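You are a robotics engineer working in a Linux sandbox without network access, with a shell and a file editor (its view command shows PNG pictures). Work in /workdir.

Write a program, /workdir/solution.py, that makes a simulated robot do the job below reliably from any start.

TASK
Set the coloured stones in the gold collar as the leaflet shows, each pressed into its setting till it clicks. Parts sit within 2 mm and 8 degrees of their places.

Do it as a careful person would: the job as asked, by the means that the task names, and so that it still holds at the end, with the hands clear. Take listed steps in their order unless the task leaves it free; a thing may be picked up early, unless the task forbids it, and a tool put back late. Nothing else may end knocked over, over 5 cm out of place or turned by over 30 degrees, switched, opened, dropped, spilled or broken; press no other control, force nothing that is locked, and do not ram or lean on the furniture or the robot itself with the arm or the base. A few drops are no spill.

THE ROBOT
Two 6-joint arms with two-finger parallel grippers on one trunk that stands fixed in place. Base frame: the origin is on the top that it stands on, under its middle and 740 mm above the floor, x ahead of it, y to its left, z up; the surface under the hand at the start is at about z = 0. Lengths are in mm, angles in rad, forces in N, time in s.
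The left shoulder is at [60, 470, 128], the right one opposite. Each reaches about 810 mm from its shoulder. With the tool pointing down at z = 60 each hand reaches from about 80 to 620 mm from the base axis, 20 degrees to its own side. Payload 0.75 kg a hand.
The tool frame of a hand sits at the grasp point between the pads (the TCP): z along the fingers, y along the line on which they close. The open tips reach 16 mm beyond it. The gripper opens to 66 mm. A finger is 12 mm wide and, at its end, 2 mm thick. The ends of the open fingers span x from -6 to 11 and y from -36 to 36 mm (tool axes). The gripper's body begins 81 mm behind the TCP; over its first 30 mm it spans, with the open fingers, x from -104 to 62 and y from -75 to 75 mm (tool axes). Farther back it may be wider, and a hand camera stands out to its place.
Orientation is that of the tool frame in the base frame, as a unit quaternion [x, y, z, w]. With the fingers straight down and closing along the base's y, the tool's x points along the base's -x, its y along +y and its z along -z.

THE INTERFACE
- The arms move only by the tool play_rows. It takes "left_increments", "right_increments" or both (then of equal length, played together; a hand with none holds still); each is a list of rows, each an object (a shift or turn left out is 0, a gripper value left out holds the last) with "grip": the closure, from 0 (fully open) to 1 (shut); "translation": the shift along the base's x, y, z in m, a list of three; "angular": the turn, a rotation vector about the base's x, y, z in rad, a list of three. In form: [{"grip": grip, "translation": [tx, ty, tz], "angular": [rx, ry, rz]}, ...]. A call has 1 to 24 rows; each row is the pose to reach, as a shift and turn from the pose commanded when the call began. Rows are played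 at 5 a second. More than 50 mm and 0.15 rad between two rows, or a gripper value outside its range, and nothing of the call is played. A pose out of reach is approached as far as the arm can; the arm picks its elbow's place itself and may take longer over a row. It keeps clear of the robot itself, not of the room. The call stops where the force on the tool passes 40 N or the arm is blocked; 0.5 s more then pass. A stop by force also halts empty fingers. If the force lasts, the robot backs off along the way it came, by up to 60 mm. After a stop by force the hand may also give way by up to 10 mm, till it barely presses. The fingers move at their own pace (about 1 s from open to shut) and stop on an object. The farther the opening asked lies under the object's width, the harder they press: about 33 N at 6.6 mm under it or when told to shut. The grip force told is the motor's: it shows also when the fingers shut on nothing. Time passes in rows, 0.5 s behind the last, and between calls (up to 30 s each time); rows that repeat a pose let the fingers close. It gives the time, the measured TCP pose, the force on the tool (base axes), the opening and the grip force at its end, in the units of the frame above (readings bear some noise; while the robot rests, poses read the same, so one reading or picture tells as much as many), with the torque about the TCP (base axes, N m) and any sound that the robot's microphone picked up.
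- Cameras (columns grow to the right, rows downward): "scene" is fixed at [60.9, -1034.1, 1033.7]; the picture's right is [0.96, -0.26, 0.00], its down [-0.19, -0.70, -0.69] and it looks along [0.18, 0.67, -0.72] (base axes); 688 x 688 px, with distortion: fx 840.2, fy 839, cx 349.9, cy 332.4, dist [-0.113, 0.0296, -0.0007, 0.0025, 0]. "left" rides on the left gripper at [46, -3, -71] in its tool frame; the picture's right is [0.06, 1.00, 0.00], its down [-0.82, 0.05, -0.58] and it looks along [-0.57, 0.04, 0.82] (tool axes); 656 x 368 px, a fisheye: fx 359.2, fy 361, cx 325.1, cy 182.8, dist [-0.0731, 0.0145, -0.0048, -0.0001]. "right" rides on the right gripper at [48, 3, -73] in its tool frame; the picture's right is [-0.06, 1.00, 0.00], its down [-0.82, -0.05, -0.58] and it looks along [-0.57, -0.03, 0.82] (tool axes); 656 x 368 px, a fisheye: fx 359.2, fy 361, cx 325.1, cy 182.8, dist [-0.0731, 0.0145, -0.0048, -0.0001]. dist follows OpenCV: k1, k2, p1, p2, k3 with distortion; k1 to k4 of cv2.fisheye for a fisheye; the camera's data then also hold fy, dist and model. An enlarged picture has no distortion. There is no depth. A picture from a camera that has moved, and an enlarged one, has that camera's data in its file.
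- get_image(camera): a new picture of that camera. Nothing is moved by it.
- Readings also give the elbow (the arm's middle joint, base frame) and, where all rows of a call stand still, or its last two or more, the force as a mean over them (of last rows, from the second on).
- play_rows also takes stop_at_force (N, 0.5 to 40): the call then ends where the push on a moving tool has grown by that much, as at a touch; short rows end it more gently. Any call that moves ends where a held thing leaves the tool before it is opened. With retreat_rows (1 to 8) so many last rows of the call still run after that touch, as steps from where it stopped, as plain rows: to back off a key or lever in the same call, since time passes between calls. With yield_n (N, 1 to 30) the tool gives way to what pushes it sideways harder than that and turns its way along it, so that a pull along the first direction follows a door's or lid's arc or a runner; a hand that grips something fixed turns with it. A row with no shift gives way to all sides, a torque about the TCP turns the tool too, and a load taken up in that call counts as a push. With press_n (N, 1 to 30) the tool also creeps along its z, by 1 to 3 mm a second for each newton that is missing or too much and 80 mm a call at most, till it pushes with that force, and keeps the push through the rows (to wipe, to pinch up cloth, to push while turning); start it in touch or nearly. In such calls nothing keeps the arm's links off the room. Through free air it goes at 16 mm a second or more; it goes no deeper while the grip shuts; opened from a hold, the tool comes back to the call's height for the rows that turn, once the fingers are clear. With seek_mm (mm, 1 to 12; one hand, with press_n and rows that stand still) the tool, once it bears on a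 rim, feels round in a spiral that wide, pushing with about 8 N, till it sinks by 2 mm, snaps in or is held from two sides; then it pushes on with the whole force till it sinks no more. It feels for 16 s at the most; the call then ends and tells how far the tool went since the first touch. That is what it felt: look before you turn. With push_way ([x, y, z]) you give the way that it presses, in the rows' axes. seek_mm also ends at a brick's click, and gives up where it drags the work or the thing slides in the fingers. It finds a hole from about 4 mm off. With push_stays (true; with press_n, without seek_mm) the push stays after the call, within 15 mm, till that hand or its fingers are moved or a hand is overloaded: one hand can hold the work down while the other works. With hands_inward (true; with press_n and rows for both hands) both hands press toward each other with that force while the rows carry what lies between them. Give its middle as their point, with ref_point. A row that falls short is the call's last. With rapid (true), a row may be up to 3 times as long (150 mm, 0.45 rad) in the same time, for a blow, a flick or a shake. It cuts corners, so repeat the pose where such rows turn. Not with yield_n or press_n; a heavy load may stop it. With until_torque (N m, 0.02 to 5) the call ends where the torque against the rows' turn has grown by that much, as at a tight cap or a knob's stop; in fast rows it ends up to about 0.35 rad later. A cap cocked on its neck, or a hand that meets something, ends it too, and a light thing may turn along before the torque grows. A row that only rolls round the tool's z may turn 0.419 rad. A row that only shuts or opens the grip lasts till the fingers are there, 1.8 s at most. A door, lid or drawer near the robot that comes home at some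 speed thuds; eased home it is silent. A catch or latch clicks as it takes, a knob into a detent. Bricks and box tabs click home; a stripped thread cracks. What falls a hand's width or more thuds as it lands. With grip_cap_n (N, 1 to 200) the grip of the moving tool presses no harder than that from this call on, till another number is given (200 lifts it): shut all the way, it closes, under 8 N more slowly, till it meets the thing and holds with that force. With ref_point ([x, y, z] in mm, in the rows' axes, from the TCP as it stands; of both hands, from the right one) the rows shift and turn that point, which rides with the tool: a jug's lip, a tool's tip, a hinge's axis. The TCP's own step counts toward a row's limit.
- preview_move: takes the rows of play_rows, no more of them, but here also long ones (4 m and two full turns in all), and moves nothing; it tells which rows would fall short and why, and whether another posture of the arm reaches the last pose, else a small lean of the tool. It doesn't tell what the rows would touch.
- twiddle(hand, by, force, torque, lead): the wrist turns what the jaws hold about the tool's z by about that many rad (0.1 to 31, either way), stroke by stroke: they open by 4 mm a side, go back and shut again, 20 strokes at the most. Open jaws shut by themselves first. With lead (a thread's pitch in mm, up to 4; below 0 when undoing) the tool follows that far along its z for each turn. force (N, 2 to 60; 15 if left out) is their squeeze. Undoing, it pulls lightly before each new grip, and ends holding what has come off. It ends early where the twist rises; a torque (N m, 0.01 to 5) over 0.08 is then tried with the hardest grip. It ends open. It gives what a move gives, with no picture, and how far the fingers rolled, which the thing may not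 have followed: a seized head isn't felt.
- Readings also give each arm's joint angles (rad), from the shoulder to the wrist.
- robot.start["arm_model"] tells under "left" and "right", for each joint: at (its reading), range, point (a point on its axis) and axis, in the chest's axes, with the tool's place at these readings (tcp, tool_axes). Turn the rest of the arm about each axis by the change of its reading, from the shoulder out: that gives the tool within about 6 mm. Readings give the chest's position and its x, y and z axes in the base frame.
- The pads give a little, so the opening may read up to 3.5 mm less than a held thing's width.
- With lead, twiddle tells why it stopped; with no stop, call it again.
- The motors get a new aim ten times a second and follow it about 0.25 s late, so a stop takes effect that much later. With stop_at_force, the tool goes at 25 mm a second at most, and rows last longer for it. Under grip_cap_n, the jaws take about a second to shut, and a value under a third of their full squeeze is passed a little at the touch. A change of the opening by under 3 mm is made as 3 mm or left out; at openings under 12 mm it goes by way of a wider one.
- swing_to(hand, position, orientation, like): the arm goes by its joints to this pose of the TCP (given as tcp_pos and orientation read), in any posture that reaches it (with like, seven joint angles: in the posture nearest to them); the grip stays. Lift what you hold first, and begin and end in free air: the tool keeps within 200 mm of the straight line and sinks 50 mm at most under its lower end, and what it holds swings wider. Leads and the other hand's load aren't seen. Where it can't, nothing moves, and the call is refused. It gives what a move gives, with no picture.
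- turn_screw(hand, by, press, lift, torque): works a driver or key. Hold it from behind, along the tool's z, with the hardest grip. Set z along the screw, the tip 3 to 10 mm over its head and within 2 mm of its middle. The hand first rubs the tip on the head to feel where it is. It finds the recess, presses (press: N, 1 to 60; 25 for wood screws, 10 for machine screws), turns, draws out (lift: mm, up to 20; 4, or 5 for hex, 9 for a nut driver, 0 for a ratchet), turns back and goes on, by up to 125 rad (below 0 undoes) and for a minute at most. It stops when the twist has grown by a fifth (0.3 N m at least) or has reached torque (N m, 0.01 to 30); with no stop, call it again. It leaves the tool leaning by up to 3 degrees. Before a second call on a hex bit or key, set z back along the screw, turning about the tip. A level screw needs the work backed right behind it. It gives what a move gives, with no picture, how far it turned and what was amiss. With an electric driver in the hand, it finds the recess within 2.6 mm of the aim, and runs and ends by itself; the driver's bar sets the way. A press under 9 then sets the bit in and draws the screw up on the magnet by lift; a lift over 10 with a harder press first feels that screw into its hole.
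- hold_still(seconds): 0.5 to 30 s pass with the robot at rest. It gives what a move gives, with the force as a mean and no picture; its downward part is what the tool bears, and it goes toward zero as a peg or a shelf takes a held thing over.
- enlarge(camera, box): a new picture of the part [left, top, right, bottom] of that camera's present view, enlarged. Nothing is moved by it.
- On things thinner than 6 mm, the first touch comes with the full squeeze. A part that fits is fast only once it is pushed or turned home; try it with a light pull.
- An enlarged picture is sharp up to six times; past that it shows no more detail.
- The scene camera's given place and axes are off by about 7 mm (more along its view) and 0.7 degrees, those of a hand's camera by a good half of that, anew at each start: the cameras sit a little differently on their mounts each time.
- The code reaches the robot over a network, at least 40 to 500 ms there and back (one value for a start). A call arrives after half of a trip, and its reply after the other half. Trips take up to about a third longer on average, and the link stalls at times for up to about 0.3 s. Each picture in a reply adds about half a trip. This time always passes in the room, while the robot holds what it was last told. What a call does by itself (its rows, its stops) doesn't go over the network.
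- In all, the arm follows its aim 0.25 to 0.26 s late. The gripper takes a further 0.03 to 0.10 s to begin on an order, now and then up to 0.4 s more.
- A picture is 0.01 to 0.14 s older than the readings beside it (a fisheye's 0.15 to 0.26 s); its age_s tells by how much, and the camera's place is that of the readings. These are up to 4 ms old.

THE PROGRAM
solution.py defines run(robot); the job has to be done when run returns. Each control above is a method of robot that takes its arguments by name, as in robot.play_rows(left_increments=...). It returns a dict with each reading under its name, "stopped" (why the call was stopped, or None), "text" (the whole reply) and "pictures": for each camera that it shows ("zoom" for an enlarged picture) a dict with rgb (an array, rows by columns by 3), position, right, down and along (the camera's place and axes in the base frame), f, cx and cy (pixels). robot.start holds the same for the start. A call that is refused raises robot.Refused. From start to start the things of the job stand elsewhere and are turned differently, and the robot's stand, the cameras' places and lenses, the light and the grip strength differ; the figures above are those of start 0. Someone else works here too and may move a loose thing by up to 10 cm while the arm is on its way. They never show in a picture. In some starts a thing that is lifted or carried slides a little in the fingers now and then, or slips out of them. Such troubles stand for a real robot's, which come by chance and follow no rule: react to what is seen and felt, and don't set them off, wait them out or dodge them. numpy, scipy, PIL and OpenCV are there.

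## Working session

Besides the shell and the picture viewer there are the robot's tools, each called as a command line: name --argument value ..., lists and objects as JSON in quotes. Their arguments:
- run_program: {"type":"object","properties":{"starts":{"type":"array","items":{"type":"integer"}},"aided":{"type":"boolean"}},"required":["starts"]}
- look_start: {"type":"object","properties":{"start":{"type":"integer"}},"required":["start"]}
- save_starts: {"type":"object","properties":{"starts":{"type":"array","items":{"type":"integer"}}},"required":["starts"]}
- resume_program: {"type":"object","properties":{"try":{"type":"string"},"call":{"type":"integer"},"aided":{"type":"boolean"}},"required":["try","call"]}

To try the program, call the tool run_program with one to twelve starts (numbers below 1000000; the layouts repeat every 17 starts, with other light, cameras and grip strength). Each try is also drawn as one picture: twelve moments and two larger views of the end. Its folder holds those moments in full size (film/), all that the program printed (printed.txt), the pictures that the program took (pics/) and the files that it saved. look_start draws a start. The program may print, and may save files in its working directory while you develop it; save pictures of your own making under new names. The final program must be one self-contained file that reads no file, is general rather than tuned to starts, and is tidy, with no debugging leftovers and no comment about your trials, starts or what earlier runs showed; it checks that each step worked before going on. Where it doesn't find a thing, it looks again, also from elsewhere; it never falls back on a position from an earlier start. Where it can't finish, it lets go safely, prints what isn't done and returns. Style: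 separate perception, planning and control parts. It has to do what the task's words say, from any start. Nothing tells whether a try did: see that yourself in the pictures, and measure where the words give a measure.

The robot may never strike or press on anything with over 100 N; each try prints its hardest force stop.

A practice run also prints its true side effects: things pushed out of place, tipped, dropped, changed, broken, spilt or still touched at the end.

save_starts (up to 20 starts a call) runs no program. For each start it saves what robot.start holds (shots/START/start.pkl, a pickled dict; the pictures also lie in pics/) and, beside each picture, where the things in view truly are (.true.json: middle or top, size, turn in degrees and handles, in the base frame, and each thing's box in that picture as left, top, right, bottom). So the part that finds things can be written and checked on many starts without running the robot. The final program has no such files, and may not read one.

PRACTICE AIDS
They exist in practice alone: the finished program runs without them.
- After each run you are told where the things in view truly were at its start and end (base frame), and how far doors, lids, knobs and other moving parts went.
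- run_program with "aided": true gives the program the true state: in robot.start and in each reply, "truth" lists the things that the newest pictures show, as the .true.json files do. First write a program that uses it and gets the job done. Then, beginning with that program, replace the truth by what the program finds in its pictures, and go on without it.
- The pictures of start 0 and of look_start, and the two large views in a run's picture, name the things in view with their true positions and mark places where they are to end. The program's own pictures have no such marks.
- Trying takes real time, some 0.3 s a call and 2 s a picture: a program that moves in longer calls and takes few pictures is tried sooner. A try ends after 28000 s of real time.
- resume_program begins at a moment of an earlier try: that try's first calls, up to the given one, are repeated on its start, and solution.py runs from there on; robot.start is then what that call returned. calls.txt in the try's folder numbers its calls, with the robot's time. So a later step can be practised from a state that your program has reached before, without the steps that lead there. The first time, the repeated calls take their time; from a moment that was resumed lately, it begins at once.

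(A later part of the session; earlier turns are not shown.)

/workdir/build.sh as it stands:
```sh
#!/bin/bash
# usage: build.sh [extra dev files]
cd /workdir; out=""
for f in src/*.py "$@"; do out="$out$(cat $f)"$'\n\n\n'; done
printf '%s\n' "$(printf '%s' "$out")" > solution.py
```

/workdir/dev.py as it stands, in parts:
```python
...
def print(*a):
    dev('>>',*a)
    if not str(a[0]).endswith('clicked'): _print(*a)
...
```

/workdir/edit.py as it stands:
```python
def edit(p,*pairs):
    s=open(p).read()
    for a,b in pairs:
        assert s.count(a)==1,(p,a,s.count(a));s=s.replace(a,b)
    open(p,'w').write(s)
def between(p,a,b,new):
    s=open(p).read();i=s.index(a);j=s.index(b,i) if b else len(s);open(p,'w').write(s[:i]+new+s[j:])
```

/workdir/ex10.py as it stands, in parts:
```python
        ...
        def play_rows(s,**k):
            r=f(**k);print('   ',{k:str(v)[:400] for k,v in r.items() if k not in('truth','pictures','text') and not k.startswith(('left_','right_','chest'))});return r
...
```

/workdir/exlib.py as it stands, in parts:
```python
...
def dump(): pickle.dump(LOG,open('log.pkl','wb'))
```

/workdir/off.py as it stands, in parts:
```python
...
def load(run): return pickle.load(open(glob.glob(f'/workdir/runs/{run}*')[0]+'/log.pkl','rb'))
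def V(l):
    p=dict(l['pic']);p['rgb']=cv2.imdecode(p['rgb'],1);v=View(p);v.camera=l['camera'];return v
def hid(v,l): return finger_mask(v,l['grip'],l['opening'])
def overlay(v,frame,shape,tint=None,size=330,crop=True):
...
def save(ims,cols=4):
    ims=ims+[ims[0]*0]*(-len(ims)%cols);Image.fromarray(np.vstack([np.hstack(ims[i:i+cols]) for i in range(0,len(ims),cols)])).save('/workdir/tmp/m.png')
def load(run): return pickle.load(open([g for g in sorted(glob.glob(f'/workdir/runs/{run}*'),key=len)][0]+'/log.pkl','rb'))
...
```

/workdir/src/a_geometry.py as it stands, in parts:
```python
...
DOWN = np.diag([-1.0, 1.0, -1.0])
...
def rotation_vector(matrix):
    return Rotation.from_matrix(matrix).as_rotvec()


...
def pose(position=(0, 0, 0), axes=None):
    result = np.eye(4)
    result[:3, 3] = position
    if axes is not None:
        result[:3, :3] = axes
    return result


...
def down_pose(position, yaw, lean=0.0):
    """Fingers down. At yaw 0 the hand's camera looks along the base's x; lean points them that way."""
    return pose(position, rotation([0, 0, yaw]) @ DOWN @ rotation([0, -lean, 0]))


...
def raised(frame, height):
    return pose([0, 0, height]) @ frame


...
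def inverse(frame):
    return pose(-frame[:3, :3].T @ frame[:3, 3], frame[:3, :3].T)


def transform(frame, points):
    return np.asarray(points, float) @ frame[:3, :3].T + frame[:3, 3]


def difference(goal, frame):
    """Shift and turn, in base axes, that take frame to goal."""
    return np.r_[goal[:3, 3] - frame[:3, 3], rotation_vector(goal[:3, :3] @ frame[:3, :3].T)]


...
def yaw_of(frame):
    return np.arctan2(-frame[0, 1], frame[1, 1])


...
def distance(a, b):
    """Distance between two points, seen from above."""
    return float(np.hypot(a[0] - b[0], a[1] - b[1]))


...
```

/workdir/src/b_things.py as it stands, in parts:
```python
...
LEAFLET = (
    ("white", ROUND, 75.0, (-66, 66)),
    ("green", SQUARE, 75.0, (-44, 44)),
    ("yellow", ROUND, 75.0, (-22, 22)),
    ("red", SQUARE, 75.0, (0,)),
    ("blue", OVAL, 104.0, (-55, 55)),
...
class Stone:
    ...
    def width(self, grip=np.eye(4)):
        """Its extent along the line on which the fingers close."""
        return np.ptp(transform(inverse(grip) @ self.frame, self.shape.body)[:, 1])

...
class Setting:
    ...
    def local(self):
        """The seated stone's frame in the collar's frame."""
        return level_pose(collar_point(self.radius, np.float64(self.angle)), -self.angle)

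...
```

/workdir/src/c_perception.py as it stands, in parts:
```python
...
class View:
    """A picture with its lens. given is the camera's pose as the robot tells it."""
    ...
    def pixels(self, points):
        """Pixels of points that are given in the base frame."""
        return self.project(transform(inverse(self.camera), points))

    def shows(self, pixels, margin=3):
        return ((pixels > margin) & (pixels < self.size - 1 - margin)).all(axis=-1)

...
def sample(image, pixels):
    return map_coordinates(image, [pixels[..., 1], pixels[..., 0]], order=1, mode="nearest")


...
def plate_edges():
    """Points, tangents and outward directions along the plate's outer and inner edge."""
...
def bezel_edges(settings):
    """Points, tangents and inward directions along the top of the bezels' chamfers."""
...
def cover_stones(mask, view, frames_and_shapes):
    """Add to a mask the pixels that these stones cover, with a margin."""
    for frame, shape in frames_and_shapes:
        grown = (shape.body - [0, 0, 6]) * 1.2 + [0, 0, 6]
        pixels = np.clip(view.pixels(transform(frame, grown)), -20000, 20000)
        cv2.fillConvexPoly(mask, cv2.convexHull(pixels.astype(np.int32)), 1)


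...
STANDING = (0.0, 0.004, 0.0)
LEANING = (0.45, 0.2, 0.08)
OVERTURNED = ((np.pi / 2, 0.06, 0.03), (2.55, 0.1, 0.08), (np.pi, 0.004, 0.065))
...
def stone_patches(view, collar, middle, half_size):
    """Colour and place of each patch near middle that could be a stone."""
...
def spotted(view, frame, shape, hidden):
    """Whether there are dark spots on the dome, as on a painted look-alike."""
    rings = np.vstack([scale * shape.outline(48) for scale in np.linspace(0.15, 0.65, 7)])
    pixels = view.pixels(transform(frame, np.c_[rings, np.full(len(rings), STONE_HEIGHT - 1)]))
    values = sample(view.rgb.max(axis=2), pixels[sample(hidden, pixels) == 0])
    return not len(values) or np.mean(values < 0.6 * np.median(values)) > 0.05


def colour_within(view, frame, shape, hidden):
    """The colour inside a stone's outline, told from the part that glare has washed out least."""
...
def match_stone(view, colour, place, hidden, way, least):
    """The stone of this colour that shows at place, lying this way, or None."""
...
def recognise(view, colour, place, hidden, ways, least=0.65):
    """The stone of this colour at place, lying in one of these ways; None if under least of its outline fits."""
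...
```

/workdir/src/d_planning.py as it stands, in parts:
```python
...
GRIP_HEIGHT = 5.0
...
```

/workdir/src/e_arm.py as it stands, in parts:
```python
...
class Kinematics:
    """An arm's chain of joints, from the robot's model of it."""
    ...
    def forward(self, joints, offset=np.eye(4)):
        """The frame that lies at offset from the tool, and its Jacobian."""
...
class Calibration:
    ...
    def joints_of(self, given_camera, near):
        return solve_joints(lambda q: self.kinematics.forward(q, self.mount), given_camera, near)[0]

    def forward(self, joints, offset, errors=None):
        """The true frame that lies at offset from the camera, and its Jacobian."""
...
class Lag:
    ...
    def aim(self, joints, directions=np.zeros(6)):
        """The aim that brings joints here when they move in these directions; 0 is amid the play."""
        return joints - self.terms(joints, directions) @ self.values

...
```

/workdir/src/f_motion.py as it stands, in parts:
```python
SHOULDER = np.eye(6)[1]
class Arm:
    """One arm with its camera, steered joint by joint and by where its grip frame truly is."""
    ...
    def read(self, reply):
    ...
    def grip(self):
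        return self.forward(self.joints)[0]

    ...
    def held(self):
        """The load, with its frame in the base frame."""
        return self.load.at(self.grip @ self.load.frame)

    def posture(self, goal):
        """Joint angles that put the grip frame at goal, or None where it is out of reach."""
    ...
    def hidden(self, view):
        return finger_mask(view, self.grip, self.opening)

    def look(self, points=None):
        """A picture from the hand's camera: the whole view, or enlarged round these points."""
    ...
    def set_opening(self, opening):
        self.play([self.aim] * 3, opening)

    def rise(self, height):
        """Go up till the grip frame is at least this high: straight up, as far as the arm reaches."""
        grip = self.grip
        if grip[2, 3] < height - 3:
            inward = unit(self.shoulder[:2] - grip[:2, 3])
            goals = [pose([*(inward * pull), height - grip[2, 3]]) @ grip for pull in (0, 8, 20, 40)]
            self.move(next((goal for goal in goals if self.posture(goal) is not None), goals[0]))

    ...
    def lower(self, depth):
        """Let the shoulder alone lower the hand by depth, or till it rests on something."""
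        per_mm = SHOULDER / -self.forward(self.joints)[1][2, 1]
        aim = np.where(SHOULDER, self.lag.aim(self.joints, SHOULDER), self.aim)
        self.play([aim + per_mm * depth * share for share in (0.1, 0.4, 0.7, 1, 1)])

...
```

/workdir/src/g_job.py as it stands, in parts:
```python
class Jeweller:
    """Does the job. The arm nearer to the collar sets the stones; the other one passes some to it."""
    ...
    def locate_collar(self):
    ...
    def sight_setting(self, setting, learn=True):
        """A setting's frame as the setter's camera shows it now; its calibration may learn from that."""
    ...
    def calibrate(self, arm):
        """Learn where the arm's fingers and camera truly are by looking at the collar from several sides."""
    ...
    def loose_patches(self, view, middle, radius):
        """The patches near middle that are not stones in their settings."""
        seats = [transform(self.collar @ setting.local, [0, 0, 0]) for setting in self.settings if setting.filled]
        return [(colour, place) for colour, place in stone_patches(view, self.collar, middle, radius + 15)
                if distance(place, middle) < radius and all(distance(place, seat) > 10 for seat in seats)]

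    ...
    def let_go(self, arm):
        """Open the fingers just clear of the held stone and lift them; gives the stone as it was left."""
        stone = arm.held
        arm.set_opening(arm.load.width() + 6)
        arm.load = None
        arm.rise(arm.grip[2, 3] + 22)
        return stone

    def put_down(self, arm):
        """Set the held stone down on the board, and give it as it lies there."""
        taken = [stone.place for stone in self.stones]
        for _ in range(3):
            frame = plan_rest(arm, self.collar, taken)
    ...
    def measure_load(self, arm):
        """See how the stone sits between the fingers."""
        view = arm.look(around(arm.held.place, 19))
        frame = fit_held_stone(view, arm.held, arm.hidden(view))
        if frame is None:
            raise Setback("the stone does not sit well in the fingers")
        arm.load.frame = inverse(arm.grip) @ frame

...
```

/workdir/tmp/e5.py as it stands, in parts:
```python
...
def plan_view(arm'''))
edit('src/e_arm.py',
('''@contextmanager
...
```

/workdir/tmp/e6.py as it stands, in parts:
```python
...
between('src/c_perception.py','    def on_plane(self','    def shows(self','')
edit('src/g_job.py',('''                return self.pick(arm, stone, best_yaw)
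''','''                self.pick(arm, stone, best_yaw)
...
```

```bash
cd /workdir; cat > tmp/r1.py <<'E'
exec(open('/workdir/off.py').read())
import json
D='/workdir/runs/031_start1004/pics/'
def pic(n):
    p=json.load(open(D+n+'.json'));p['rgb']=np.array(Image.open(D+n+'.png'))[...,:3];return p
class R:
    start=pickle.load(open('/workdir/shots/1004/start.pkl','rb'));q=[]
    def get_image(s,camera): return {'pictures':{camera:pic(s.q.pop(0))}}
    def enlarge(s,camera,box): return {'pictures':{'zoom':pic(s.q.pop(0))}}
r=R();J=Jeweller(r);r.q=['003_scene'];J.locate_collar();arm=J.setter;print(arm.side,J.collar[:3,3],np.degrees(yaw_of(J.collar)))
Arm.move=lambda *a,**k:None;Arm.reaches=lambda *a:True
def setj(n): arm.joints=arm.calibration.joints_of(View(pic(n)).given,arm.posture(down_pose([260,-100,80],0)))
setj('007_right');r.q=['007_right','010_right','015_right'];J.calibrate(arm)
_fc=fit_collar
FITS=[]
def fit_collar(v,st,sp,w,h,e,piv):
    f=_fc(v,st,sp,w,h,e,piv);print('   collar',difference(f.frame@pose(piv),J.collar@pose(piv))*[1,1,1,57.3,57.3,57.3],f.matched,round(f.share,2));FITS.append((v,f,h,e));return f
seq=[(45,47,52,58,63),(95,97,103,116,120),(206,209,211,214,218),(275,277,283,298,302),(328,330,335,339,343),(415,418,420,423,427),(448,450,456,458,462),(485,488,493,502,506)]
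for s,ns in zip(J.settings,seq):
    print(s);arm.load=Stone(s.colour,s.shape,pose([0,0,GRIP_HEIGHT],DOWN));arm.opening=arm.load.width()-1.5
    setj(f'{ns[0]:03d}_zoom');r.q=[f'{ns[0]:03d}_zoom'];J.measure_load(arm);print('  load',arm.load.frame[:3,3],np.degrees(rotation_vector(DOWN@arm.load.frame[:3,:3])))
    for i,n in enumerate(ns[1:]):
        if i==3: arm.load=None;arm.opening=0;s.filled=True
        r.q=[f'{n:03d}_right'];seat=J.sight_setting(s,learn=i!=2)
        if arm.load: print('  ',n,'foot',(inverse(seat)@arm.held.frame)[:3,3],'grip',(inverse(seat)@arm.grip)[:3,3])
pickle.dump(0,open('/dev/null','wb'))
ims=[]
for v,f,h,e in FITS[-4:-1]:
    im=cv2.resize(v.rgb.clip(0,255).astype(np.uint8),None,fx=2,fy=2,interpolation=cv2.INTER_CUBIC)
    for pts in (plate_edges()[0],bezel_edges(e)[0]):
        for p in v.pixels(transform(f.frame,pts)): cv2.circle(im,tuple((p*2+.5).round().astype(int)),1,(0,255,255),-1)
    ims.append(im[:520])
Image.fromarray(np.vstack(ims)).save('/workdir/tmp/m.png')
E
python3 tmp/r1.py
```

```text
right [316. -94.  21.] -0.0
white round stone at -66 degrees
  load [ 0.1  -0.2   2.78] [ 0.   -0.01 -0.02]
   collar [ 0.2  -0.5   0.91  0.45  0.3  -0.13] 208 0.7
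   47 foot [ 1.18  0.6  17.38] grip [ 1.3   0.82 20.16]
   collar [ 0.16  0.1   0.88  0.3  -0.03  0.  ] 196 0.65
   52 foot [1.77 0.73 7.62] grip [ 1.84  0.94 10.41]
   collar [ 0.14  0.16  0.43  0.4  -0.14 -0.13] 186 0.54
   58 foot [0.12 0.4  1.65] grip [0.25 0.61 4.44]
   collar [ 0.05 -0.08  0.45  0.11  0.11 -0.05] 247 0.73
white round stone at +66 degrees
  load [ 0.97 -0.19  4.13] [0. 0. 0.]
   collar [ 0.49 -0.33 -0.32 -0.19 -0.18  0.09] 227 0.76
   97 foot [ 2.39  0.08 20.4 ] grip [ 3.3   0.28 24.55]
   collar [ 0.54 -0.27  0.14 -0.19 -0.18  0.08] 193 0.75
   103 foot [0.32 0.01 5.67] grip [1.27 0.17 9.81]
   collar [ 0.16 -0.29 -0.07 -0.08 -0.18  0.01] 189 0.67
   116 foot [ 0.6  -0.45  0.66] grip [ 1.52 -0.26  4.81]
   collar [ 0.13 -0.14 -0.31 -0.1  -0.04  0.09] 253 0.77
green square stone at -44 degrees
  load [ 1.48 -0.18  3.27] [-0.    0.   -0.32]
   collar [ 0.01 -0.05  0.38  0.06 -0.13 -0.08] 251 0.73
   209 foot [ 2.75  1.05 20.63] grip [ 4.23  1.24 23.9 ]
   collar [ 0.18 -0.09  0.23  0.08 -0.08 -0.09] 212 0.69
   211 foot [1.65 0.47 7.54] grip [ 3.1   0.66 10.83]
   collar [ 0.14 -0.1   0.41  0.06 -0.17 -0.06] 207 0.74
   214 foot [0.34 0.42 1.16] grip [1.84 0.63 4.42]
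   collar [ 0.09 -0.06  0.34 -0.05 -0.07 -0.02] 301 0.74
green square stone at +44 degrees
  load [ 0.4  -0.19  4.62] [ 0.   -0.    0.08]
   collar [ 0.17 -0.02  0.01  0.01 -0.21 -0.01] 284 0.85
   277 foot [ 3.64 -0.88 20.41] grip [ 3.98 -0.7  25.04]
   collar [ 0.05 -0.13  0.05 -0.09 -0.31  0.  ] 259 0.85
   283 foot [ 0.26  1.22 10.16] grip [ 0.64  1.34 14.79]
   collar [ 0.29 -0.12  0.07  0.03 -0.21 -0.04] 232 0.83
   298 foot [ 0.44 -0.53  0.9 ] grip [ 0.81 -0.33  5.52]
   collar [ 0.08  0.14  0.16 -0.   -0.2  -0.04] 332 0.82
yellow round stone at -22 degrees
  load [ 1.29 -0.26  5.7 ] [-0.   -0.   -0.04]
   collar [-0.08  0.05  0.12 -0.02 -0.18  0.  ] 313 0.79
   330 foot [ 1.46  0.18 19.44] grip [ 2.73  0.42 25.15]
   collar [ 0.3   0.03  0.27 -0.01 -0.14 -0.03] 277 0.74
   335 foot [0.42 0.89 7.4 ] grip [ 1.59  1.1  13.13]
   collar [ 0.2   0.06 -0.17  0.   -0.12 -0.03] 264 0.74
   339 foot [ 0.07 -0.14  0.79] grip [1.3  0.14 6.5 ]
   collar [ 0.17 -0.05  0.14 -0.01 -0.15 -0.02] 330 0.77
yellow round stone at +22 degrees
  load [ 0.05 -0.24  4.3 ] [ 0.   -0.   -0.05]
   collar [-0.2  -0.19 -0.34  0.02 -0.24 -0.01] 321 0.89
   418 foot [ 0.86 -0.32 20.35] grip [ 0.92 -0.06 24.65]
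   collar [ 0.04 -0.03 -0.19  0.02 -0.   -0.05] 287 0.87
   420 foot [ 0.11 -0.43  5.67] grip [ 0.12 -0.2   9.97]
   collar [ 0.12 -0.27 -0.23  0.04 -0.04 -0.04] 282 0.84
   423 foot [ 0.35 -0.45  0.92] grip [ 0.37 -0.21  5.22]
   collar [ 0.02 -0.13 -0.03 -0.01 -0.15 -0.03] 334 0.87
red square stone at +0 degrees
  load [ 0.35 -0.2   6.44] [ 0.01 -0.    0.  ]
   collar [ 0.1  -0.12 -0.39 -0.02 -0.11 -0.  ] 295 0.82
   450 foot [ 0.31 -0.29 20.52] grip [ 0.71 -0.08 26.96]
   collar [ 0.16  0.25 -0.06 -0.   -0.04 -0.02] 271 0.78
   456 foot [0.22 0.23 5.47] grip [ 0.51  0.4  11.91]
   collar [ 0.36 -0.24 -0.17 -0.02  0.   -0.03] 253 0.73
   458 foot [-0.03  0.13  1.99] grip [0.27 0.33 8.43]
   collar [ 0.05 -0.28 -0.19  0.02 -0.15 -0.04] 329 0.83
blue oval stone at -55 degrees
  load [ 0.3  -0.23  3.68] [-0.   -0.01  0.22]
   collar [ 0.2  -0.2   0.61 -0.08  0.24 -0.01] 169 0.84
   488 foot [-1.49  0.88 18.52] grip [-1.23  1.12 22.2 ]
   collar [ 0.11 -0.13  0.45 -0.02  0.13 -0.05] 163 0.71
   493 foot [1.23 0.53 9.32] grip [ 1.46  0.78 13.  ]
   collar [ 0.2  -0.01  0.18 -0.03  0.13 -0.09] 140 0.61
   502 foot [0.13 0.53 0.89] grip [0.44 0.78 4.57]
   collar [-0.04  0.07  0.36 -0.11 -0.   -0.  ] 198 0.82
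```

```bash
cd /workdir; cat > tmp/m2.py <<'E'
import cv2,sys,numpy as np
ims=[]
for n in sys.argv[2:]:
    im=cv2.imread(f'{sys.argv[1]}/pics/{n}.png')[40:220,240:420]
    im=(255*(im/255.)**0.7).astype(np.uint8)
    im=cv2.resize(im,(540,540),interpolation=cv2.INTER_CUBIC);cv2.putText(im,n,(4,16),0,0.5,(0,255,255),1);ims.append(im)
while len(ims)%3: ims.append(np.zeros_like(ims[0]))
cv2.imwrite('tmp/m1.png',np.vstack([np.hstack(ims[i:i+3]) for i in range(0,len(ims),3)]))
E
ls runs/031_start1004/pics | grep png | sort -n | tail -42 | tr '\n' ' '
python3 tmp/m2.py runs/031_start1004 493_right 502_right 506_right 1303_right 1317_right 1321_right
```

```text
964_right.png 976_zoom.png 979_zoom.png 1012_zoom.png 1014_right.png 1019_right.png 1034_right.png 1038_right.png 1056_zoom.png 1059_zoom.png 1080_zoom.png 1083_zoom.png 1105_zoom.png 1107_right.png 1112_right.png 1114_right.png 1118_right.png 1133_zoom.png 1136_zoom.png 1153_zoom.png 1156_zoom.png 1166_zoom.png 1168_right.png 1177_right.png 1184_right.png 1188_right.png 1200_zoom.png 1203_zoom.png 1214_zoom.png 1216_right.png 1221_right.png 1231_right.png 1235_right.png 1247_zoom.png 1250_zoom.png 1268_zoom.png 1271_zoom.png 1297_zoom.png 1299_right.png 1303_right.png 1317_right.png 1321_right.png 
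```

View /workdir/tmp/m1.png

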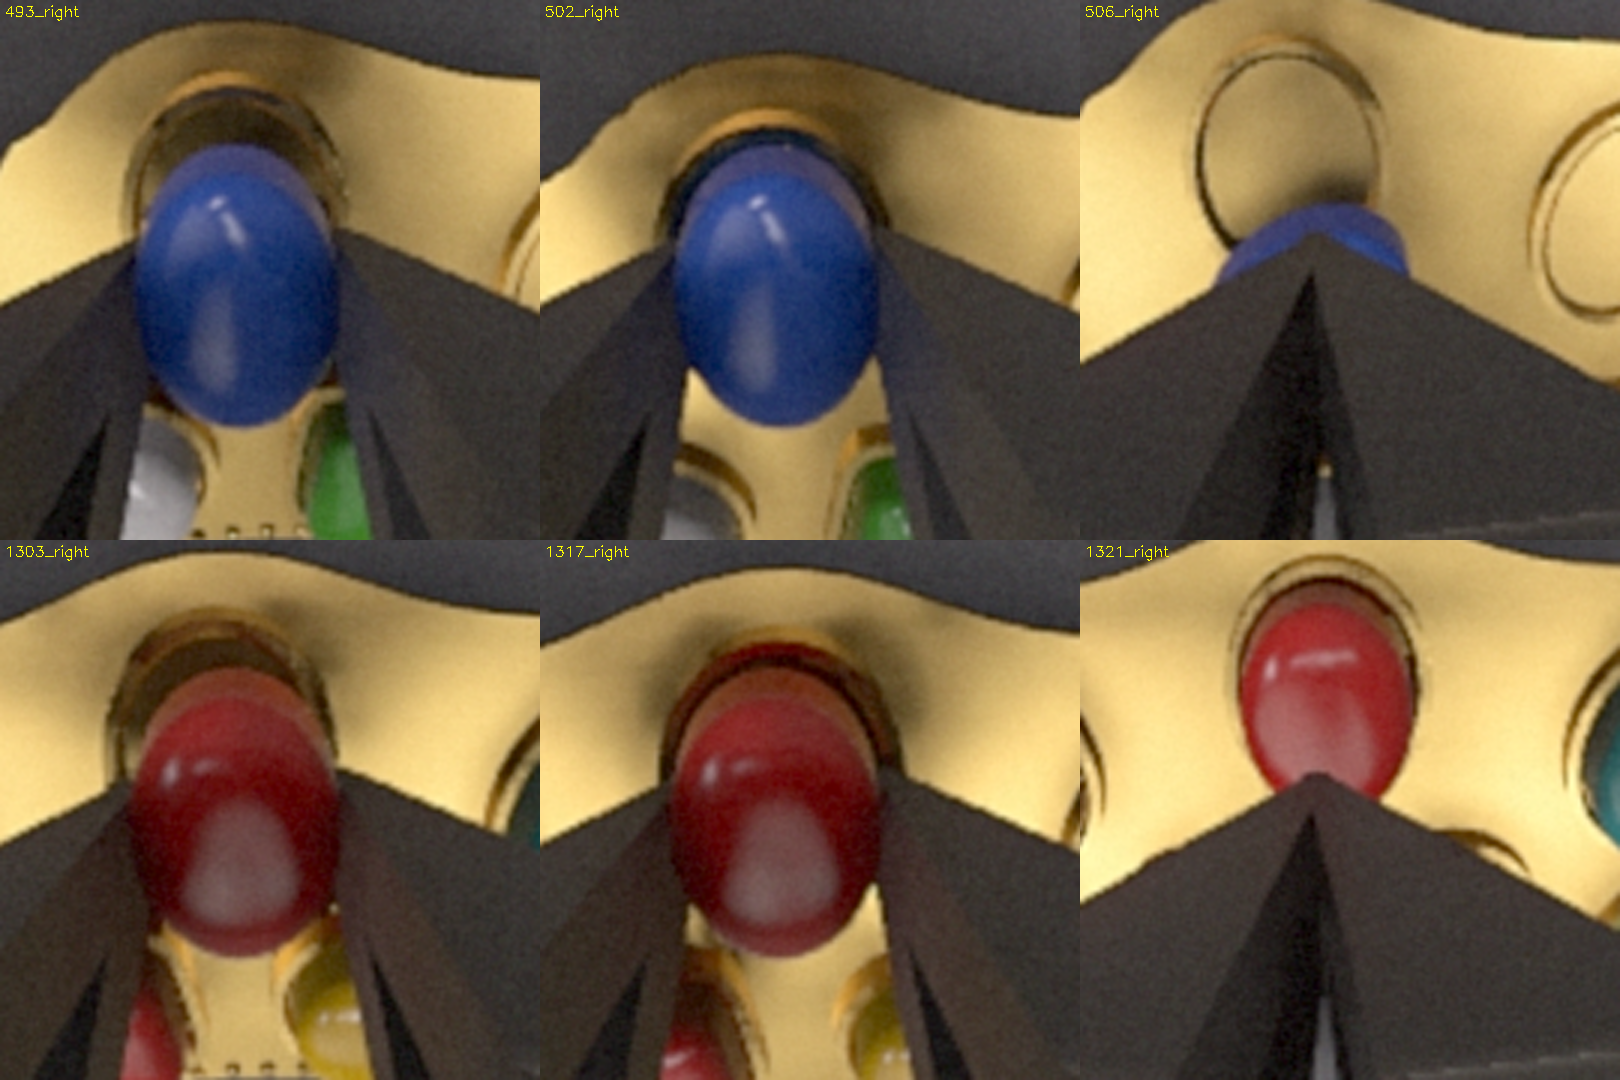

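```bash
cd /workdir; cat > solution.py <<'E'
def run(robot):
    s=robot.start
    print({k:v for k,v in s.items() if k.startswith('right_') or k in('time','heard','stopped')})
    r=robot.get_image(camera='right')
    print([(t['name'],t['centre'],t['yaw'],t['tilt']) for t in r.get('truth') or [] if 'blue' in t['name']])
    r=robot.hold_still(seconds=2);print(r['right_opening'],r.get('heard'))
    r=robot.get_image(camera='right')
    print([(t['name'],t['centre'],t['yaw'],t['tilt']) for t in r.get('truth') or [] if 'blue' in t['name']])
E
```

```text
(no output)
```

resume_program --try "031_start1004" --call 451 --aided true

```text
start 1004: the program ran to its end; ended at 838 s after 3 calls; force stops 0; side effects: stone is still touched; picture: runs/033_start1004/film.png
truly, at the start (base frame, mm): white round stone middle [292.0, -309.0, 10.0], turned -107.0 degrees; green square stone middle [371.0, 206.0, 10.0], turned 94.0 degrees; yellow round stone middle [429.0, 211.0, 10.0], turned 31.0 degrees; red square stone middle [300.0, -356.0, 10.0], turned -73.0 degrees; yellow round stone middle [239.0, -284.0, 10.0], turned -37.0 degrees; green square stone middle [377.0, 129.0, 10.0], turned 89.0 degrees; white round stone middle [258.0, -379.0, 10.0], turned 46.0 degrees; blue oval stone middle [434.0, 133.0, 10.0], turned 66.0 degrees; teal oval stone middle [460.0, 174.0, 10.0], turned -15.0 degrees; red oval stone middle [403.0, 170.0, 10.0], turned 3.0 degrees; red oval stone middle [197.0, -307.0, 10.0], turned 6.0 degrees; teal oval stone middle [346.0, 166.0, 10.0], turned -75.0 degrees; blue oval stone middle [206.0, -355.0, 10.0], turned -15.0 degrees; white ladybird earring middle [409.0, 447.0, 5.0], turned -48.0 degrees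; red ladybird earring middle [344.0, 446.0, 5.0], turned -132.0 degrees; green ladybird earring middle [412.0, 373.0, 5.0], turned -109.0 degrees
truly, at the end (base frame, mm): white round stone middle [284.0, -139.0, 27.0], turned -103.0 degrees; green square stone middle [261.0, -18.0, 27.0], turned 136.0 degrees; yellow round stone middle [245.0, -42.0, 27.0], turned 31.0 degrees; red square stone middle [240.0, -70.0, 27.0], turned -90.0 degrees; yellow round stone middle [245.0, -98.0, 27.0], turned -38.0 degrees; green square stone middle [261.0, -122.0, 27.0], turned 44.0 degrees; white round stone middle [284.0, -2.0, 27.0], turned 47.0 degrees; blue oval stone middle [434.0, 133.0, 10.0], turned 66.0 degrees; teal oval stone middle [459.0, 174.0, 10.0], turned -15.0 degrees; red oval stone middle [403.0, 170.0, 10.0], turned 3.0 degrees; red oval stone middle [197.0, -307.0, 10.0], turned 6.0 degrees; teal oval stone middle [346.0, 166.0, 10.0], turned -75.0 degrees; blue oval stone middle [255.0, -155.0, 28.0], turned -36.0 degrees; stone tray middle [249.0, -332.0, 6.0], turned -115.0 degrees; red ladybird earring middle [344.0, 446.0, 5.0], turned -132.0 degrees; red ladybird earring middle [271.0, 449.0, 5.0], turned -129.0 degrees
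{'stopped': None, 'time': 834.0, 'right_tcp_pos': [252.7, -148.2, 40.1], 'right_orientation': [-0.439, 0.898, 0.016, -0.003], 'right_contact_force': [-5.6, -4.7, 8.1], 'right_mean force': [-4.11, -3.49, 8.45], 'right_ft_torque': [0.14, -0.22, -0.01], 'right_opening': 24.2, 'right_grasp_force': 0.1, 'right_joint angles': [1.016, 0.222, 0.0, 1.943, 0.037, 0.965, 0.086], 'right_elbow': [125.0, -365.0, 407.9]}
[('blue oval stone', [434.0, 133.0, 10.0], 66.0, 0), ('blue oval stone', [255.0, -155.0, 28.0], -36.0, 1)]
24.2 None
[('blue oval stone', [434.0, 133.0, 10.0], 66.0, 0), ('blue oval stone', [255.0, -155.0, 28.0], -36.0, 1)]
```

```bash
cd /workdir; cat solution.py
```

```text
def run(robot):
    s=robot.start
    print({k:v for k,v in s.items() if k.startswith('right_') or k in('time','heard','stopped')})
    r=robot.get_image(camera='right')
    print([(t['name'],t['centre'],t['yaw'],t['tilt']) for t in r.get('truth') or [] if 'blue' in t['name']])
    r=robot.hold_still(seconds=2);print(r['right_opening'],r.get('heard'))
    r=robot.get_image(camera='right')
    print([(t['name'],t['centre'],t['yaw'],t['tilt']) for t in r.get('truth') or [] if 'blue' in t['name']])
```

resume_program --try "031_start1004" --call 452 --aided true

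```text
start 1004: the program ran to its end; ended at 840 s after 3 calls; force stops 0; side effects: none; picture: runs/034_start1004/film.png
truly, at the start (base frame, mm): white round stone middle [292.0, -309.0, 10.0], turned -107.0 degrees; green square stone middle [371.0, 206.0, 10.0], turned 94.0 degrees; yellow round stone middle [429.0, 211.0, 10.0], turned 31.0 degrees; red square stone middle [300.0, -356.0, 10.0], turned -73.0 degrees; yellow round stone middle [239.0, -284.0, 10.0], turned -37.0 degrees; green square stone middle [377.0, 129.0, 10.0], turned 89.0 degrees; white round stone middle [258.0, -379.0, 10.0], turned 46.0 degrees; blue oval stone middle [434.0, 133.0, 10.0], turned 66.0 degrees; teal oval stone middle [460.0, 174.0, 10.0], turned -15.0 degrees; red oval stone middle [403.0, 170.0, 10.0], turned 3.0 degrees; red oval stone middle [197.0, -307.0, 10.0], turned 6.0 degrees; teal oval stone middle [346.0, 166.0, 10.0], turned -75.0 degrees; blue oval stone middle [206.0, -355.0, 10.0], turned -15.0 degrees; white ladybird earring middle [409.0, 447.0, 5.0], turned -48.0 degrees; red ladybird earring middle [344.0, 446.0, 5.0], turned -132.0 degrees; green ladybird earring middle [412.0, 373.0, 5.0], turned -109.0 degrees
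truly, at the end (base frame, mm): white round stone middle [284.0, -139.0, 27.0], turned -103.0 degrees; green square stone middle [261.0, -18.0, 27.0], turned 136.0 degrees; yellow round stone middle [245.0, -42.0, 27.0], turned 31.0 degrees; red square stone middle [240.0, -70.0, 27.0], turned -90.0 degrees; yellow round stone middle [245.0, -98.0, 27.0], turned -38.0 degrees; green square stone middle [261.0, -122.0, 27.0], turned 44.0 degrees; white round stone middle [284.0, -2.0, 27.0], turned 47.0 degrees; blue oval stone middle [434.0, 133.0, 10.0], turned 66.0 degrees; teal oval stone middle [459.0, 174.0, 10.0], turned -15.0 degrees; red oval stone middle [403.0, 170.0, 10.0], turned 3.0 degrees; red oval stone middle [197.0, -307.0, 10.0], turned 6.0 degrees; teal oval stone middle [346.0, 166.0, 10.0], turned -75.0 degrees; blue oval stone middle [262.0, -143.0, 30.0], turned -94.0 degrees; stone tray middle [249.0, -332.0, 6.0], turned -115.0 degrees; red ladybird earring middle [344.0, 446.0, 5.0], turned -132.0 degrees; red ladybird earring middle [271.0, 449.0, 5.0], turned -129.0 degrees
{'stopped': None, 'time': 835.7, 'right_tcp_pos': [253.8, -146.6, 61.0], 'right_orientation': [-0.44, 0.898, 0.018, -0.001], 'right_contact_force': [-0.6, -0.5, -1.5], 'right_ft_torque': [0.15, -0.09, 0.01], 'right_opening': 24.4, 'right_grasp_force': 0.0, 'right_joint angles': [1.014, 0.187, 0.0, 1.911, 0.037, 1.028, 0.082], 'right_elbow': [120.1, -373.0, 411.9]}
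[('blue oval stone', [434.0, 133.0, 10.0], 66.0, 0), ('blue oval stone', [262.0, -143.0, 30.0], -94.0, 0)]
24.4 None
[('blue oval stone', [434.0, 133.0, 10.0], 66.0, 0), ('blue oval stone', [262.0, -143.0, 30.0], -94.0, 0)]
```

```bash
cd /workdir; ls runs/033_start1004/pics | tail -8; f=$(ls runs/033_start1004/pics | grep right.png | sort -n | tail -1); g=$(ls runs/034_start1004/pics | grep right.png | sort -n | tail -1); python3 - <<E
import cv2,numpy as np
ims=[]
for p in ('runs/031_start1004/pics/502_right.png','runs/033_start1004/pics/$f','runs/034_start1004/pics/$g'):
    im=cv2.imread(p)[40:220,240:420];im=(255*(im/255.)**0.7).astype(np.uint8);ims.append(cv2.resize(im,(540,540),interpolation=cv2.INTER_CUBIC))
cv2.imwrite('tmp/m1.png',np.hstack(ims))
E
cat runs/031_start1004/pics/502_right.json; echo; cat runs/033_start1004/pics/${f%.png}.json
```

```text
506_right.json
506_right.png
508_right.json
508_right.png
{"position": [223.8, -187.9, 113.0], "right": [-0.7496, 0.6615, 0.0263], "down": [0.5488, 0.5987, 0.5835], "along": [0.3702, 0.4517, -0.8118], "f": 359.2, "cx": 325.1, "cy": 182.8, "fy": 361.0, "dist": [-0.0731, 0.0145, -0.0048, -0.0001], "model": "fisheye", "age_s": 0.188}
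{"position": [221.8, -185.9, 113.3], "right": [-0.7501, 0.6605, 0.0322], "down": [0.5521, 0.5987, 0.5802], "along": [0.3639, 0.453, -0.8138], "f": 359.2, "cx": 325.1, "cy": 182.8, "fy": 361.0, "dist": [-0.0731, 0.0145, -0.0048, -0.0001], "model": "fisheye", "age_s": 0.194}
```

View /workdir/tmp/m1.png

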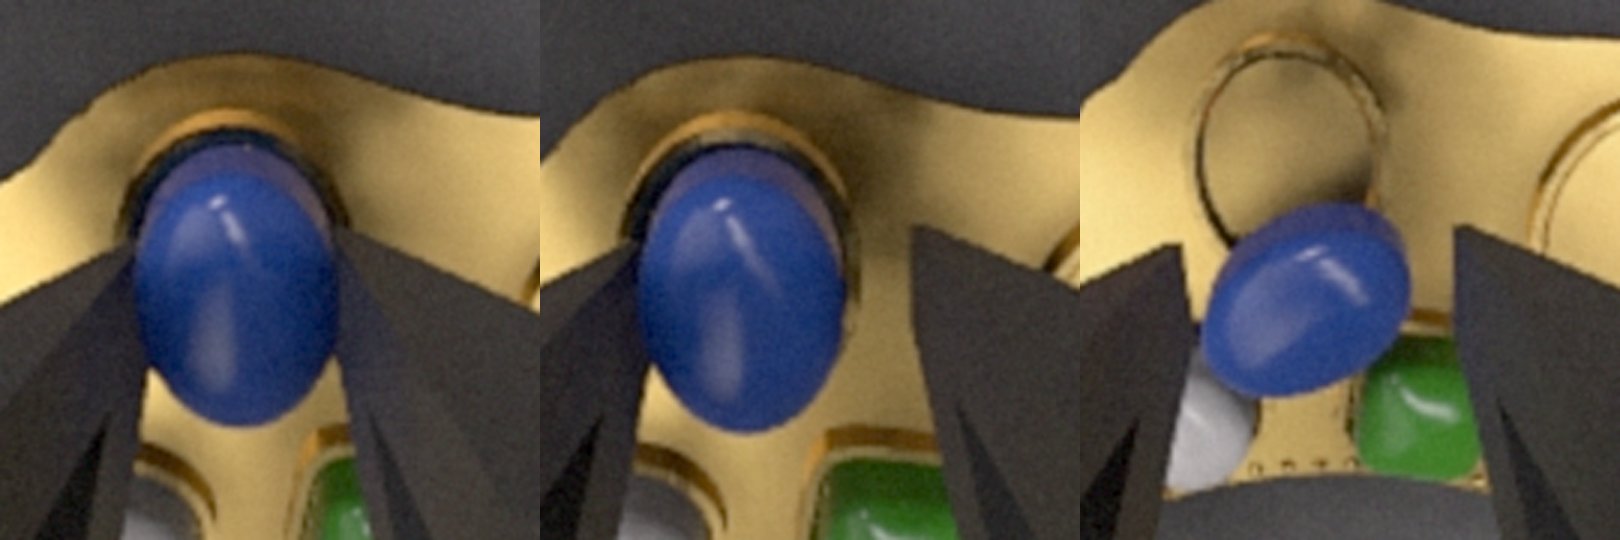

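```bash
cd /workdir; ./build.sh; md5sum solution.py; sed -e '/^pickle.dump(0/,$d' -e "s/print('   collar'.*;FITS/FITS/" -e "s/if arm.load: print.*/pass/" -e "s/;print('  load'.*//" -e 's/print(s);//' tmp/r1.py > tmp/r0.py; cat > tmp/r2.py <<'E'
exec(open('/workdir/tmp/r0.py').read())
J.settings[7].filled=False;arm.opening=66
for n in ('552_right','554_zoom'):
    r.q=[n];v=arm.look() if 'right' in n else arm.look(np.zeros((1,3)))
    mid=(J.collar@J.settings[7].local)[:3,3];print(n,mid)
    for c,p in stone_patches(v,J.collar,mid,60): print('  all',c,p)
    for c,p in J.loose_patches(v,mid,170):
        print('  loose',c,p)
        if 'zoom' in n:
            for w in (STANDING,LEANING,*OVERTURNED):
                s=match_stone(v,c,p,arm.hidden(v),w,0.3);print('     ',w,s and (s.shape.name,s.place,s.misfit,spotted(v,s.frame,s.shape,arm.hidden(v))))
            print('   rec',recognise(v,c,p,arm.hidden(v),(STANDING,LEANING,*OVERTURNED)))
E
python3 tmp/r2.py
```

```text
362b4b11e3b09c21376077ee485e7f8a  solution.py
right [316. -94.  21.] -0.0
552_right [ 256.35 -179.19   21.  ]
  all yellow [ 275.78 -150.05   27.  ]
  all green [ 260.61 -146.65   27.  ]
  all blue [ 251.6  -178.13   27.  ]
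  all blue [ 243.2  -161.12   27.  ]
  all blue [ 266.1  -165.03   27.  ]
  all white [ 285.66 -162.94   27.  ]
  all white [ 306.55 -165.05   27.  ]
  all white [ 278.26 -230.62   10.  ]
  loose red [ 197.15 -331.87   10.  ]
  loose yellow [ 275.78 -150.05   27.  ]
  loose blue [ 251.6  -178.13   27.  ]
  loose blue [ 243.2  -161.12   27.  ]
  loose blue [ 266.1  -165.03   27.  ]
  loose white [ 342.79 -185.52   24.  ]
  loose white [ 306.55 -165.05   27.  ]
  loose white [ 278.26 -230.62   10.  ]
554_zoom [ 256.35 -179.19   21.  ]
  all yellow [ 276.44 -150.98   27.  ]
  all green [ 264.36 -147.27   27.  ]
  all green [ 261.15 -146.36   27.  ]
  all blue [ 251.86 -178.51   27.  ]
  all blue [ 266.5  -164.73   27.  ]
  all white [ 285.86 -162.52   27.  ]
  loose yellow [ 276.44 -150.98   27.  ]
      (0.0, 0.004, 0.0) None
      (0.45, 0.2, 0.08) None
      (1.5707963267948966, 0.06, 0.03) None
      (2.55, 0.1, 0.08) None
      (3.141592653589793, 0.004, 0.065) None
   rec None
  loose blue [ 251.86 -178.51   27.  ]
      (0.0, 0.004, 0.0) None
      (0.45, 0.2, 0.08) None
      (1.5707963267948966, 0.06, 0.03) None
      (2.55, 0.1, 0.08) None
      (3.141592653589793, 0.004, 0.065) None
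   rec None
  loose blue [ 266.5  -164.73   27.  ]
      (0.0, 0.004, 0.0) ('oval', array([ 267.16, -164.72,   25.06]), np.float64(0.5738173490288969), np.False_)
      (0.45, 0.2, 0.08) None
      (1.5707963267948966, 0.06, 0.03) None
      (2.55, 0.1, 0.08) None
      (3.141592653589793, 0.004, 0.065) ('oval', array([ 267.16, -164.73,   22.06]), np.float64(0.6357766983374866), np.True_)
   rec None
```

```bash
cd /workdir; cat slip.py; cat > tmp/lift.py <<'E'
import pickle
def run(robot):
    np.set_printoptions(suppress=True,precision=2)
    S=pickle.load(open('/workdir/shots/1004/start.pkl','rb')) if 'arm_model' not in robot.start else robot.start
    K=Kinematics(S,'right');q=np.array(robot.start['right_joint angles'])[K.used]
    F,Jc=K.forward(q);per=SHOULDER/Jc[2,1];print(robot.start['right_tcp_pos'])
    last=0
    for mm in (4,8,11,14,17,22,30):
        d=difference(K.forward(q+per*mm)[0],K.forward(q+per*last)[0]);last=mm
        r=robot.play_rows(right_increments=[dict(translation=(d[:3]/1000).tolist(),angular=d[3:].tolist())]*2)
        print(mm,r['right_tcp_pos'],r['right_contact_force'],r['right_joint angles'])
    r=robot.get_image(camera='right')
    print([(t['name'],t['centre'],t['yaw'],t['tilt']) for t in r.get('truth') or [] if 'blue' in t['name']])
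E
./build.sh tmp/lift.py
```

```text
# experiment: let some stones fall during the carry, in the real flow
RNG=None;DROPPED=[]
_carry=Jeweller.carry
def carry(self,arm,frame):
    global RNG
    who=sys._getframe(1).f_code.co_name
    if RNG is None: RNG=np.random.default_rng(int(abs(self.robot.start['right_tcp_pos'][0])*10))
    if len(DROPPED)<3 and distance(arm.grip[:3,3],frame[:3,3])>90 and RNG.random()<0.18:
        DROPPED.append(1);w=arm.load.width();name=str(arm.load)
        arm.rise(CARRY_HEIGHT+GRIP_HEIGHT)
        goal=raised(frame, CARRY_HEIGHT - arm.load.at(frame).bottom) @ inverse(arm.load.frame)
        share=RNG.uniform(0.2,1.0);way=goal[:2,3]-arm.grip[:2,3];p=arm.grip[:2,3]+share*way;u=unit(way);z=goal[2,3];yaw=yaw_of(goal)
        try:
            arm.move(down_pose([*(p-45*u),z],yaw))
            rows=arm.rows
            def r2(aims,opening=None):
                R=rows(aims,opening);R[f'{arm.side}_increments'][1]['grip']=1-(w+8)/66;return R
            arm.rows=r2
            try: arm.move(down_pose([*(p+45*u),z],yaw))
            finally: del arm.rows
        finally: arm.set_opening(0)
        print('INJECTED DROP',name,who,p.round())
        raise Setback('dropped')
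    return _carry(self,arm,frame)
Jeweller.carry=carry
```

resume_program --try "031_start1004" --call 451 --aided true

```text
start 1004: the program ran to its end; ended at 844 s after 8 calls; force stops 0; side effects: none; picture: runs/035_start1004/film.png
truly, at the start (base frame, mm): white round stone middle [292.0, -309.0, 10.0], turned -107.0 degrees; green square stone middle [371.0, 206.0, 10.0], turned 94.0 degrees; yellow round stone middle [429.0, 211.0, 10.0], turned 31.0 degrees; red square stone middle [300.0, -356.0, 10.0], turned -73.0 degrees; yellow round stone middle [239.0, -284.0, 10.0], turned -37.0 degrees; green square stone middle [377.0, 129.0, 10.0], turned 89.0 degrees; white round stone middle [258.0, -379.0, 10.0], turned 46.0 degrees; blue oval stone middle [434.0, 133.0, 10.0], turned 66.0 degrees; teal oval stone middle [460.0, 174.0, 10.0], turned -15.0 degrees; red oval stone middle [403.0, 170.0, 10.0], turned 3.0 degrees; red oval stone middle [197.0, -307.0, 10.0], turned 6.0 degrees; teal oval stone middle [346.0, 166.0, 10.0], turned -75.0 degrees; blue oval stone middle [206.0, -355.0, 10.0], turned -15.0 degrees; white ladybird earring middle [409.0, 447.0, 5.0], turned -48.0 degrees; red ladybird earring middle [344.0, 446.0, 5.0], turned -132.0 degrees; green ladybird earring middle [412.0, 373.0, 5.0], turned -109.0 degrees
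truly, at the end (base frame, mm): white round stone middle [284.0, -139.0, 27.0], turned -103.0 degrees; green square stone middle [261.0, -18.0, 27.0], turned 136.0 degrees; yellow round stone middle [245.0, -42.0, 27.0], turned 31.0 degrees; red square stone middle [240.0, -70.0, 27.0], turned -90.0 degrees; yellow round stone middle [245.0, -98.0, 27.0], turned -38.0 degrees; green square stone middle [261.0, -122.0, 27.0], turned 44.0 degrees; white round stone middle [284.0, -2.0, 27.0], turned 47.0 degrees; blue oval stone middle [434.0, 133.0, 10.0], turned 66.0 degrees; teal oval stone middle [459.0, 174.0, 10.0], turned -15.0 degrees; red oval stone middle [403.0, 170.0, 10.0], turned 3.0 degrees; red oval stone middle [197.0, -307.0, 10.0], turned 6.0 degrees; teal oval stone middle [346.0, 166.0, 10.0], turned -75.0 degrees; blue oval stone middle [255.0, -155.0, 28.0], turned -36.0 degrees; stone tray middle [249.0, -332.0, 6.0], turned -115.0 degrees; red ladybird earring middle [344.0, 446.0, 5.0], turned -132.0 degrees; red ladybird earring middle [271.0, 449.0, 5.0], turned -129.0 degrees
[252.7, -148.2, 40.1]
4 [252.9, -148.5, 40.1] [-2.7, 0.4, 6.4] [1.016, 0.222, 0.0, 1.943, 0.035, 0.967, 0.086]
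8 [253.9, -149.2, 40.0] [0.7, 2.9, -0.3] [1.016, 0.222, 0.0, 1.943, 0.028, 0.967, 0.086]
11 [254.1, -150.1, 39.8] [3.0, 7.1, 3.4] [1.014, 0.222, 0.0, 1.944, 0.028, 0.969, 0.087]
14 [254.0, -150.5, 39.9] [0.4, 1.6, -3.3] [1.012, 0.22, 0.0, 1.946, 0.03, 0.969, 0.084]
17 [254.0, -150.5, 40.2] [2.2, 4.0, -4.2] [1.012, 0.22, 0.0, 1.946, 0.03, 0.969, 0.091]
22 [254.7, -149.7, 46.5] [3.0, 5.3, -2.7] [1.011, 0.202, 0.0, 1.946, 0.031, 0.97, 0.084]
30 [255.7, -148.4, 53.5] [1.9, 2.8, -5.4] [1.011, 0.183, 0.0, 1.946, 0.031, 0.97, 0.084]
[('blue oval stone', [434.0, 133.0, 10.0], 66.0, 0), ('blue oval stone', [255.0, -155.0, 28.0], -36.0, 0)]
```

```bash
cd /workdir; cat > tmp/e1.py <<'E'
from edit import *
edit('src/e_arm.py',('''        """Let the shoulder alone lower the hand by depth, or till it rests on something."""
''','''        """Let the shoulder alone lower the hand by depth, or till it rests on something; below 0 lifts it."""
'''),('self.lag.aim(self.joints, SHOULDER), self.aim)','self.lag.aim(self.joints, np.sign(depth) * SHOULDER), self.aim)'))
edit('src/g_job.py',('''        """Open the fingers just clear of the held stone and lift them; gives the stone as it was left."""
        stone = arm.held
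        arm.set_opening(arm.load.width() + 6)
        arm.load = None
        arm.rise(arm.grip[2, 3] + 22)
''','''        """Open the fingers just clear of the held stone and lift them; gives the stone as it was left.

        A fingertip that bears on a bezel stays at the stone and bends the wrist aside. The wrist
        keeps its aim as the lift begins, so that it springs back and frees the stone.
        """
        stone, clear = arm.held, arm.grip[2, 3] + 22
        arm.set_opening(arm.load.width() + 8)
        arm.load = None
        arm.lower(-8)
        arm.rise(clear)
'''))
E
PYTHONPATH=. python3 tmp/e1.py; ./build.sh; ls runs/*/log.pkl | tr '\n' ' '; cat > tmp/b1.py <<'E'
exec(open('/workdir/off.py').read())
import collections
S=[Setting(c,sh,r,np.radians(a)) for c,sh,r,an in LEAFLET for a in an]
out=[]
for p in sorted(glob.glob('/workdir/runs/0[23]*/log.pkl')):
    L=pickle.load(open(p,'rb'))[0]
    for i,l in enumerate(L):
        if l['tag']!='press_home' or 'filled' not in l: continue
        v=V(l);h=hid(v,l);k=int(np.argmin([distance((l['collar']@s.local)[:3,3],l['grip'][:3,3]) for s in S]))
        cover=h.copy();cover_stones(cover,v,[(l['collar']@s.local,s.shape) for s,f in zip(S,l['filled']) if f])
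        f=fit_collar(v,l['collar'],[2,2,2,.01,.01,.01],(12,8,4,3,2),cover,[s for s,f in zip(S,l['filled']) if not f],S[k].local[:3,3])
        for j,s in enumerate(S):
            fr=f.frame@s.local;px=v.pixels(transform(fr,[[0,0,6]]))
            if j!=k and (l['filled'][j] or distance(fr[:3,3],l['grip'][:3,3])>45 or not v.shows(px).all() or sample(h,px)[0]): continue
            out.append((p[14:26],i,j==k,S[k].colour if j==k else s.colour,colour_within(v,raised(fr,1),s.shape,h),v if j==k else None,fr,s.shape,h))
C=collections.Counter((o[2],o[3],o[4]) for o in out)
for k in sorted(C,key=str): print(k,C[k])
bad=[o for o in out if o[2] and o[3]!=o[4]];print([(o[0],o[1],o[3],o[4]) for o in bad][:40])
if bad: save([overlay(o[5],o[6],o[7],size=200) for o in bad[:32]],8)
E
time python3 tmp/b1.py
```

```text
runs/004_start2/log.pkl runs/005_start2/log.pkl runs/010_start2/log.pkl runs/011_start3/log.pkl runs/012_start3/log.pkl runs/013_start3/log.pkl runs/016_start1/log.pkl runs/016_start12/log.pkl runs/017_start4/log.pkl runs/017_start6/log.pkl runs/017_start7/log.pkl runs/017_start9/log.pkl runs/018_start10/log.pkl runs/018_start4/log.pkl runs/018_start7/log.pkl runs/018_start8/log.pkl runs/020_start0/log.pkl runs/020_start11/log.pkl runs/020_start13/log.pkl runs/020_start14/log.pkl runs/020_start15/log.pkl runs/020_start5/log.pkl runs/021_start4/log.pkl runs/021_start5/log.pkl runs/022_start0/log.pkl runs/022_start16/log.pkl runs/022_start2/log.pkl runs/022_start3/log.pkl runs/023_start103/log.pkl runs/023_start214/log.pkl runs/023_start325/log.pkl runs/023_start436/log.pkl runs/023_start547/log.pkl runs/023_start658/log.pkl runs/023_start769/log.pkl runs/023_start880/log.pkl runs/024_start12/log.pkl runs/024_start4/log.pkl runs/025_start11/log.pkl runs/025_start4/log.pkl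 runs/026_start11/log.pkl runs/026_start4/log.pkl runs/027_start325/log.pkl runs/027_start547/log.pkl runs/027_start658/log.pkl runs/027_start9/log.pkl runs/028_start10/log.pkl runs/028_start325/log.pkl runs/028_start547/log.pkl runs/028_start6/log.pkl runs/028_start658/log.pkl runs/028_start9/log.pkl runs/029_start10/log.pkl runs/029_start12/log.pkl runs/029_start325/log.pkl runs/029_start547/log.pkl runs/030_start1/log.pkl runs/030_start12/log.pkl []Traceback (most recent call last):
  File "/workdir/tmp/e1.py", line 2, in <module>
    edit('src/e_arm.py',('''        """Let the shoulder alone lower the hand by depth, or till it rests on something."""
    ~~~~^^^^^^^^^^^^^^^^^^^^^^^^^^^^^^^^^^^^^^^^^^^^^^^^^^^^^^^^^^^^^^^^^^^^^^^^^^^^^^^^^^^^^^^^^^^^^^^^^^^^^^^^^^^^^^^^
    ''','''        """Let the shoulder alone lower the hand by depth, or till it rests on something; below 0 lifts it."""
    ^^^^^^^^^^^^^^^^^^^^^^^^^^^^^^^^^^^^^^^^^^^^^^^^^^^^^^^^^^^^^^^^^^^^^^^^^^^^^^^^^^^^^^^^^^^^^^^^^^^^^^^^^^^^^^^^^^^^^
    '''),('self.lag.aim(self.joints, SHOULDER), self.aim)','self.lag.aim(self.joints, np.sign(depth) * SHOULDER), self.aim)'))
    ^^^^^^^^^^^^^^^^^^^^^^^^^^^^^^^^^^^^^^^^^^^^^^^^^^^^^^^^^^^^^^^^^^^^^^^^^^^^^^^^^^^^^^^^^^^^^^^^^^^^^^^^^^^^^^^^^^^^^^^^^^
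  File "/workdir/edit.py", line 4, in edit
    assert s.count(a)==1,(p,a,s.count(a));s=s.replace(a,b)
           ^^^^^^^^^^^^^
AssertionError: ('src/e_arm.py', '        """Let the shoulder alone lower the hand by depth, or till it rests on something."""\n', 0)

real	0m7.798s
user	0m1.940s
sys	0m2.988s
```

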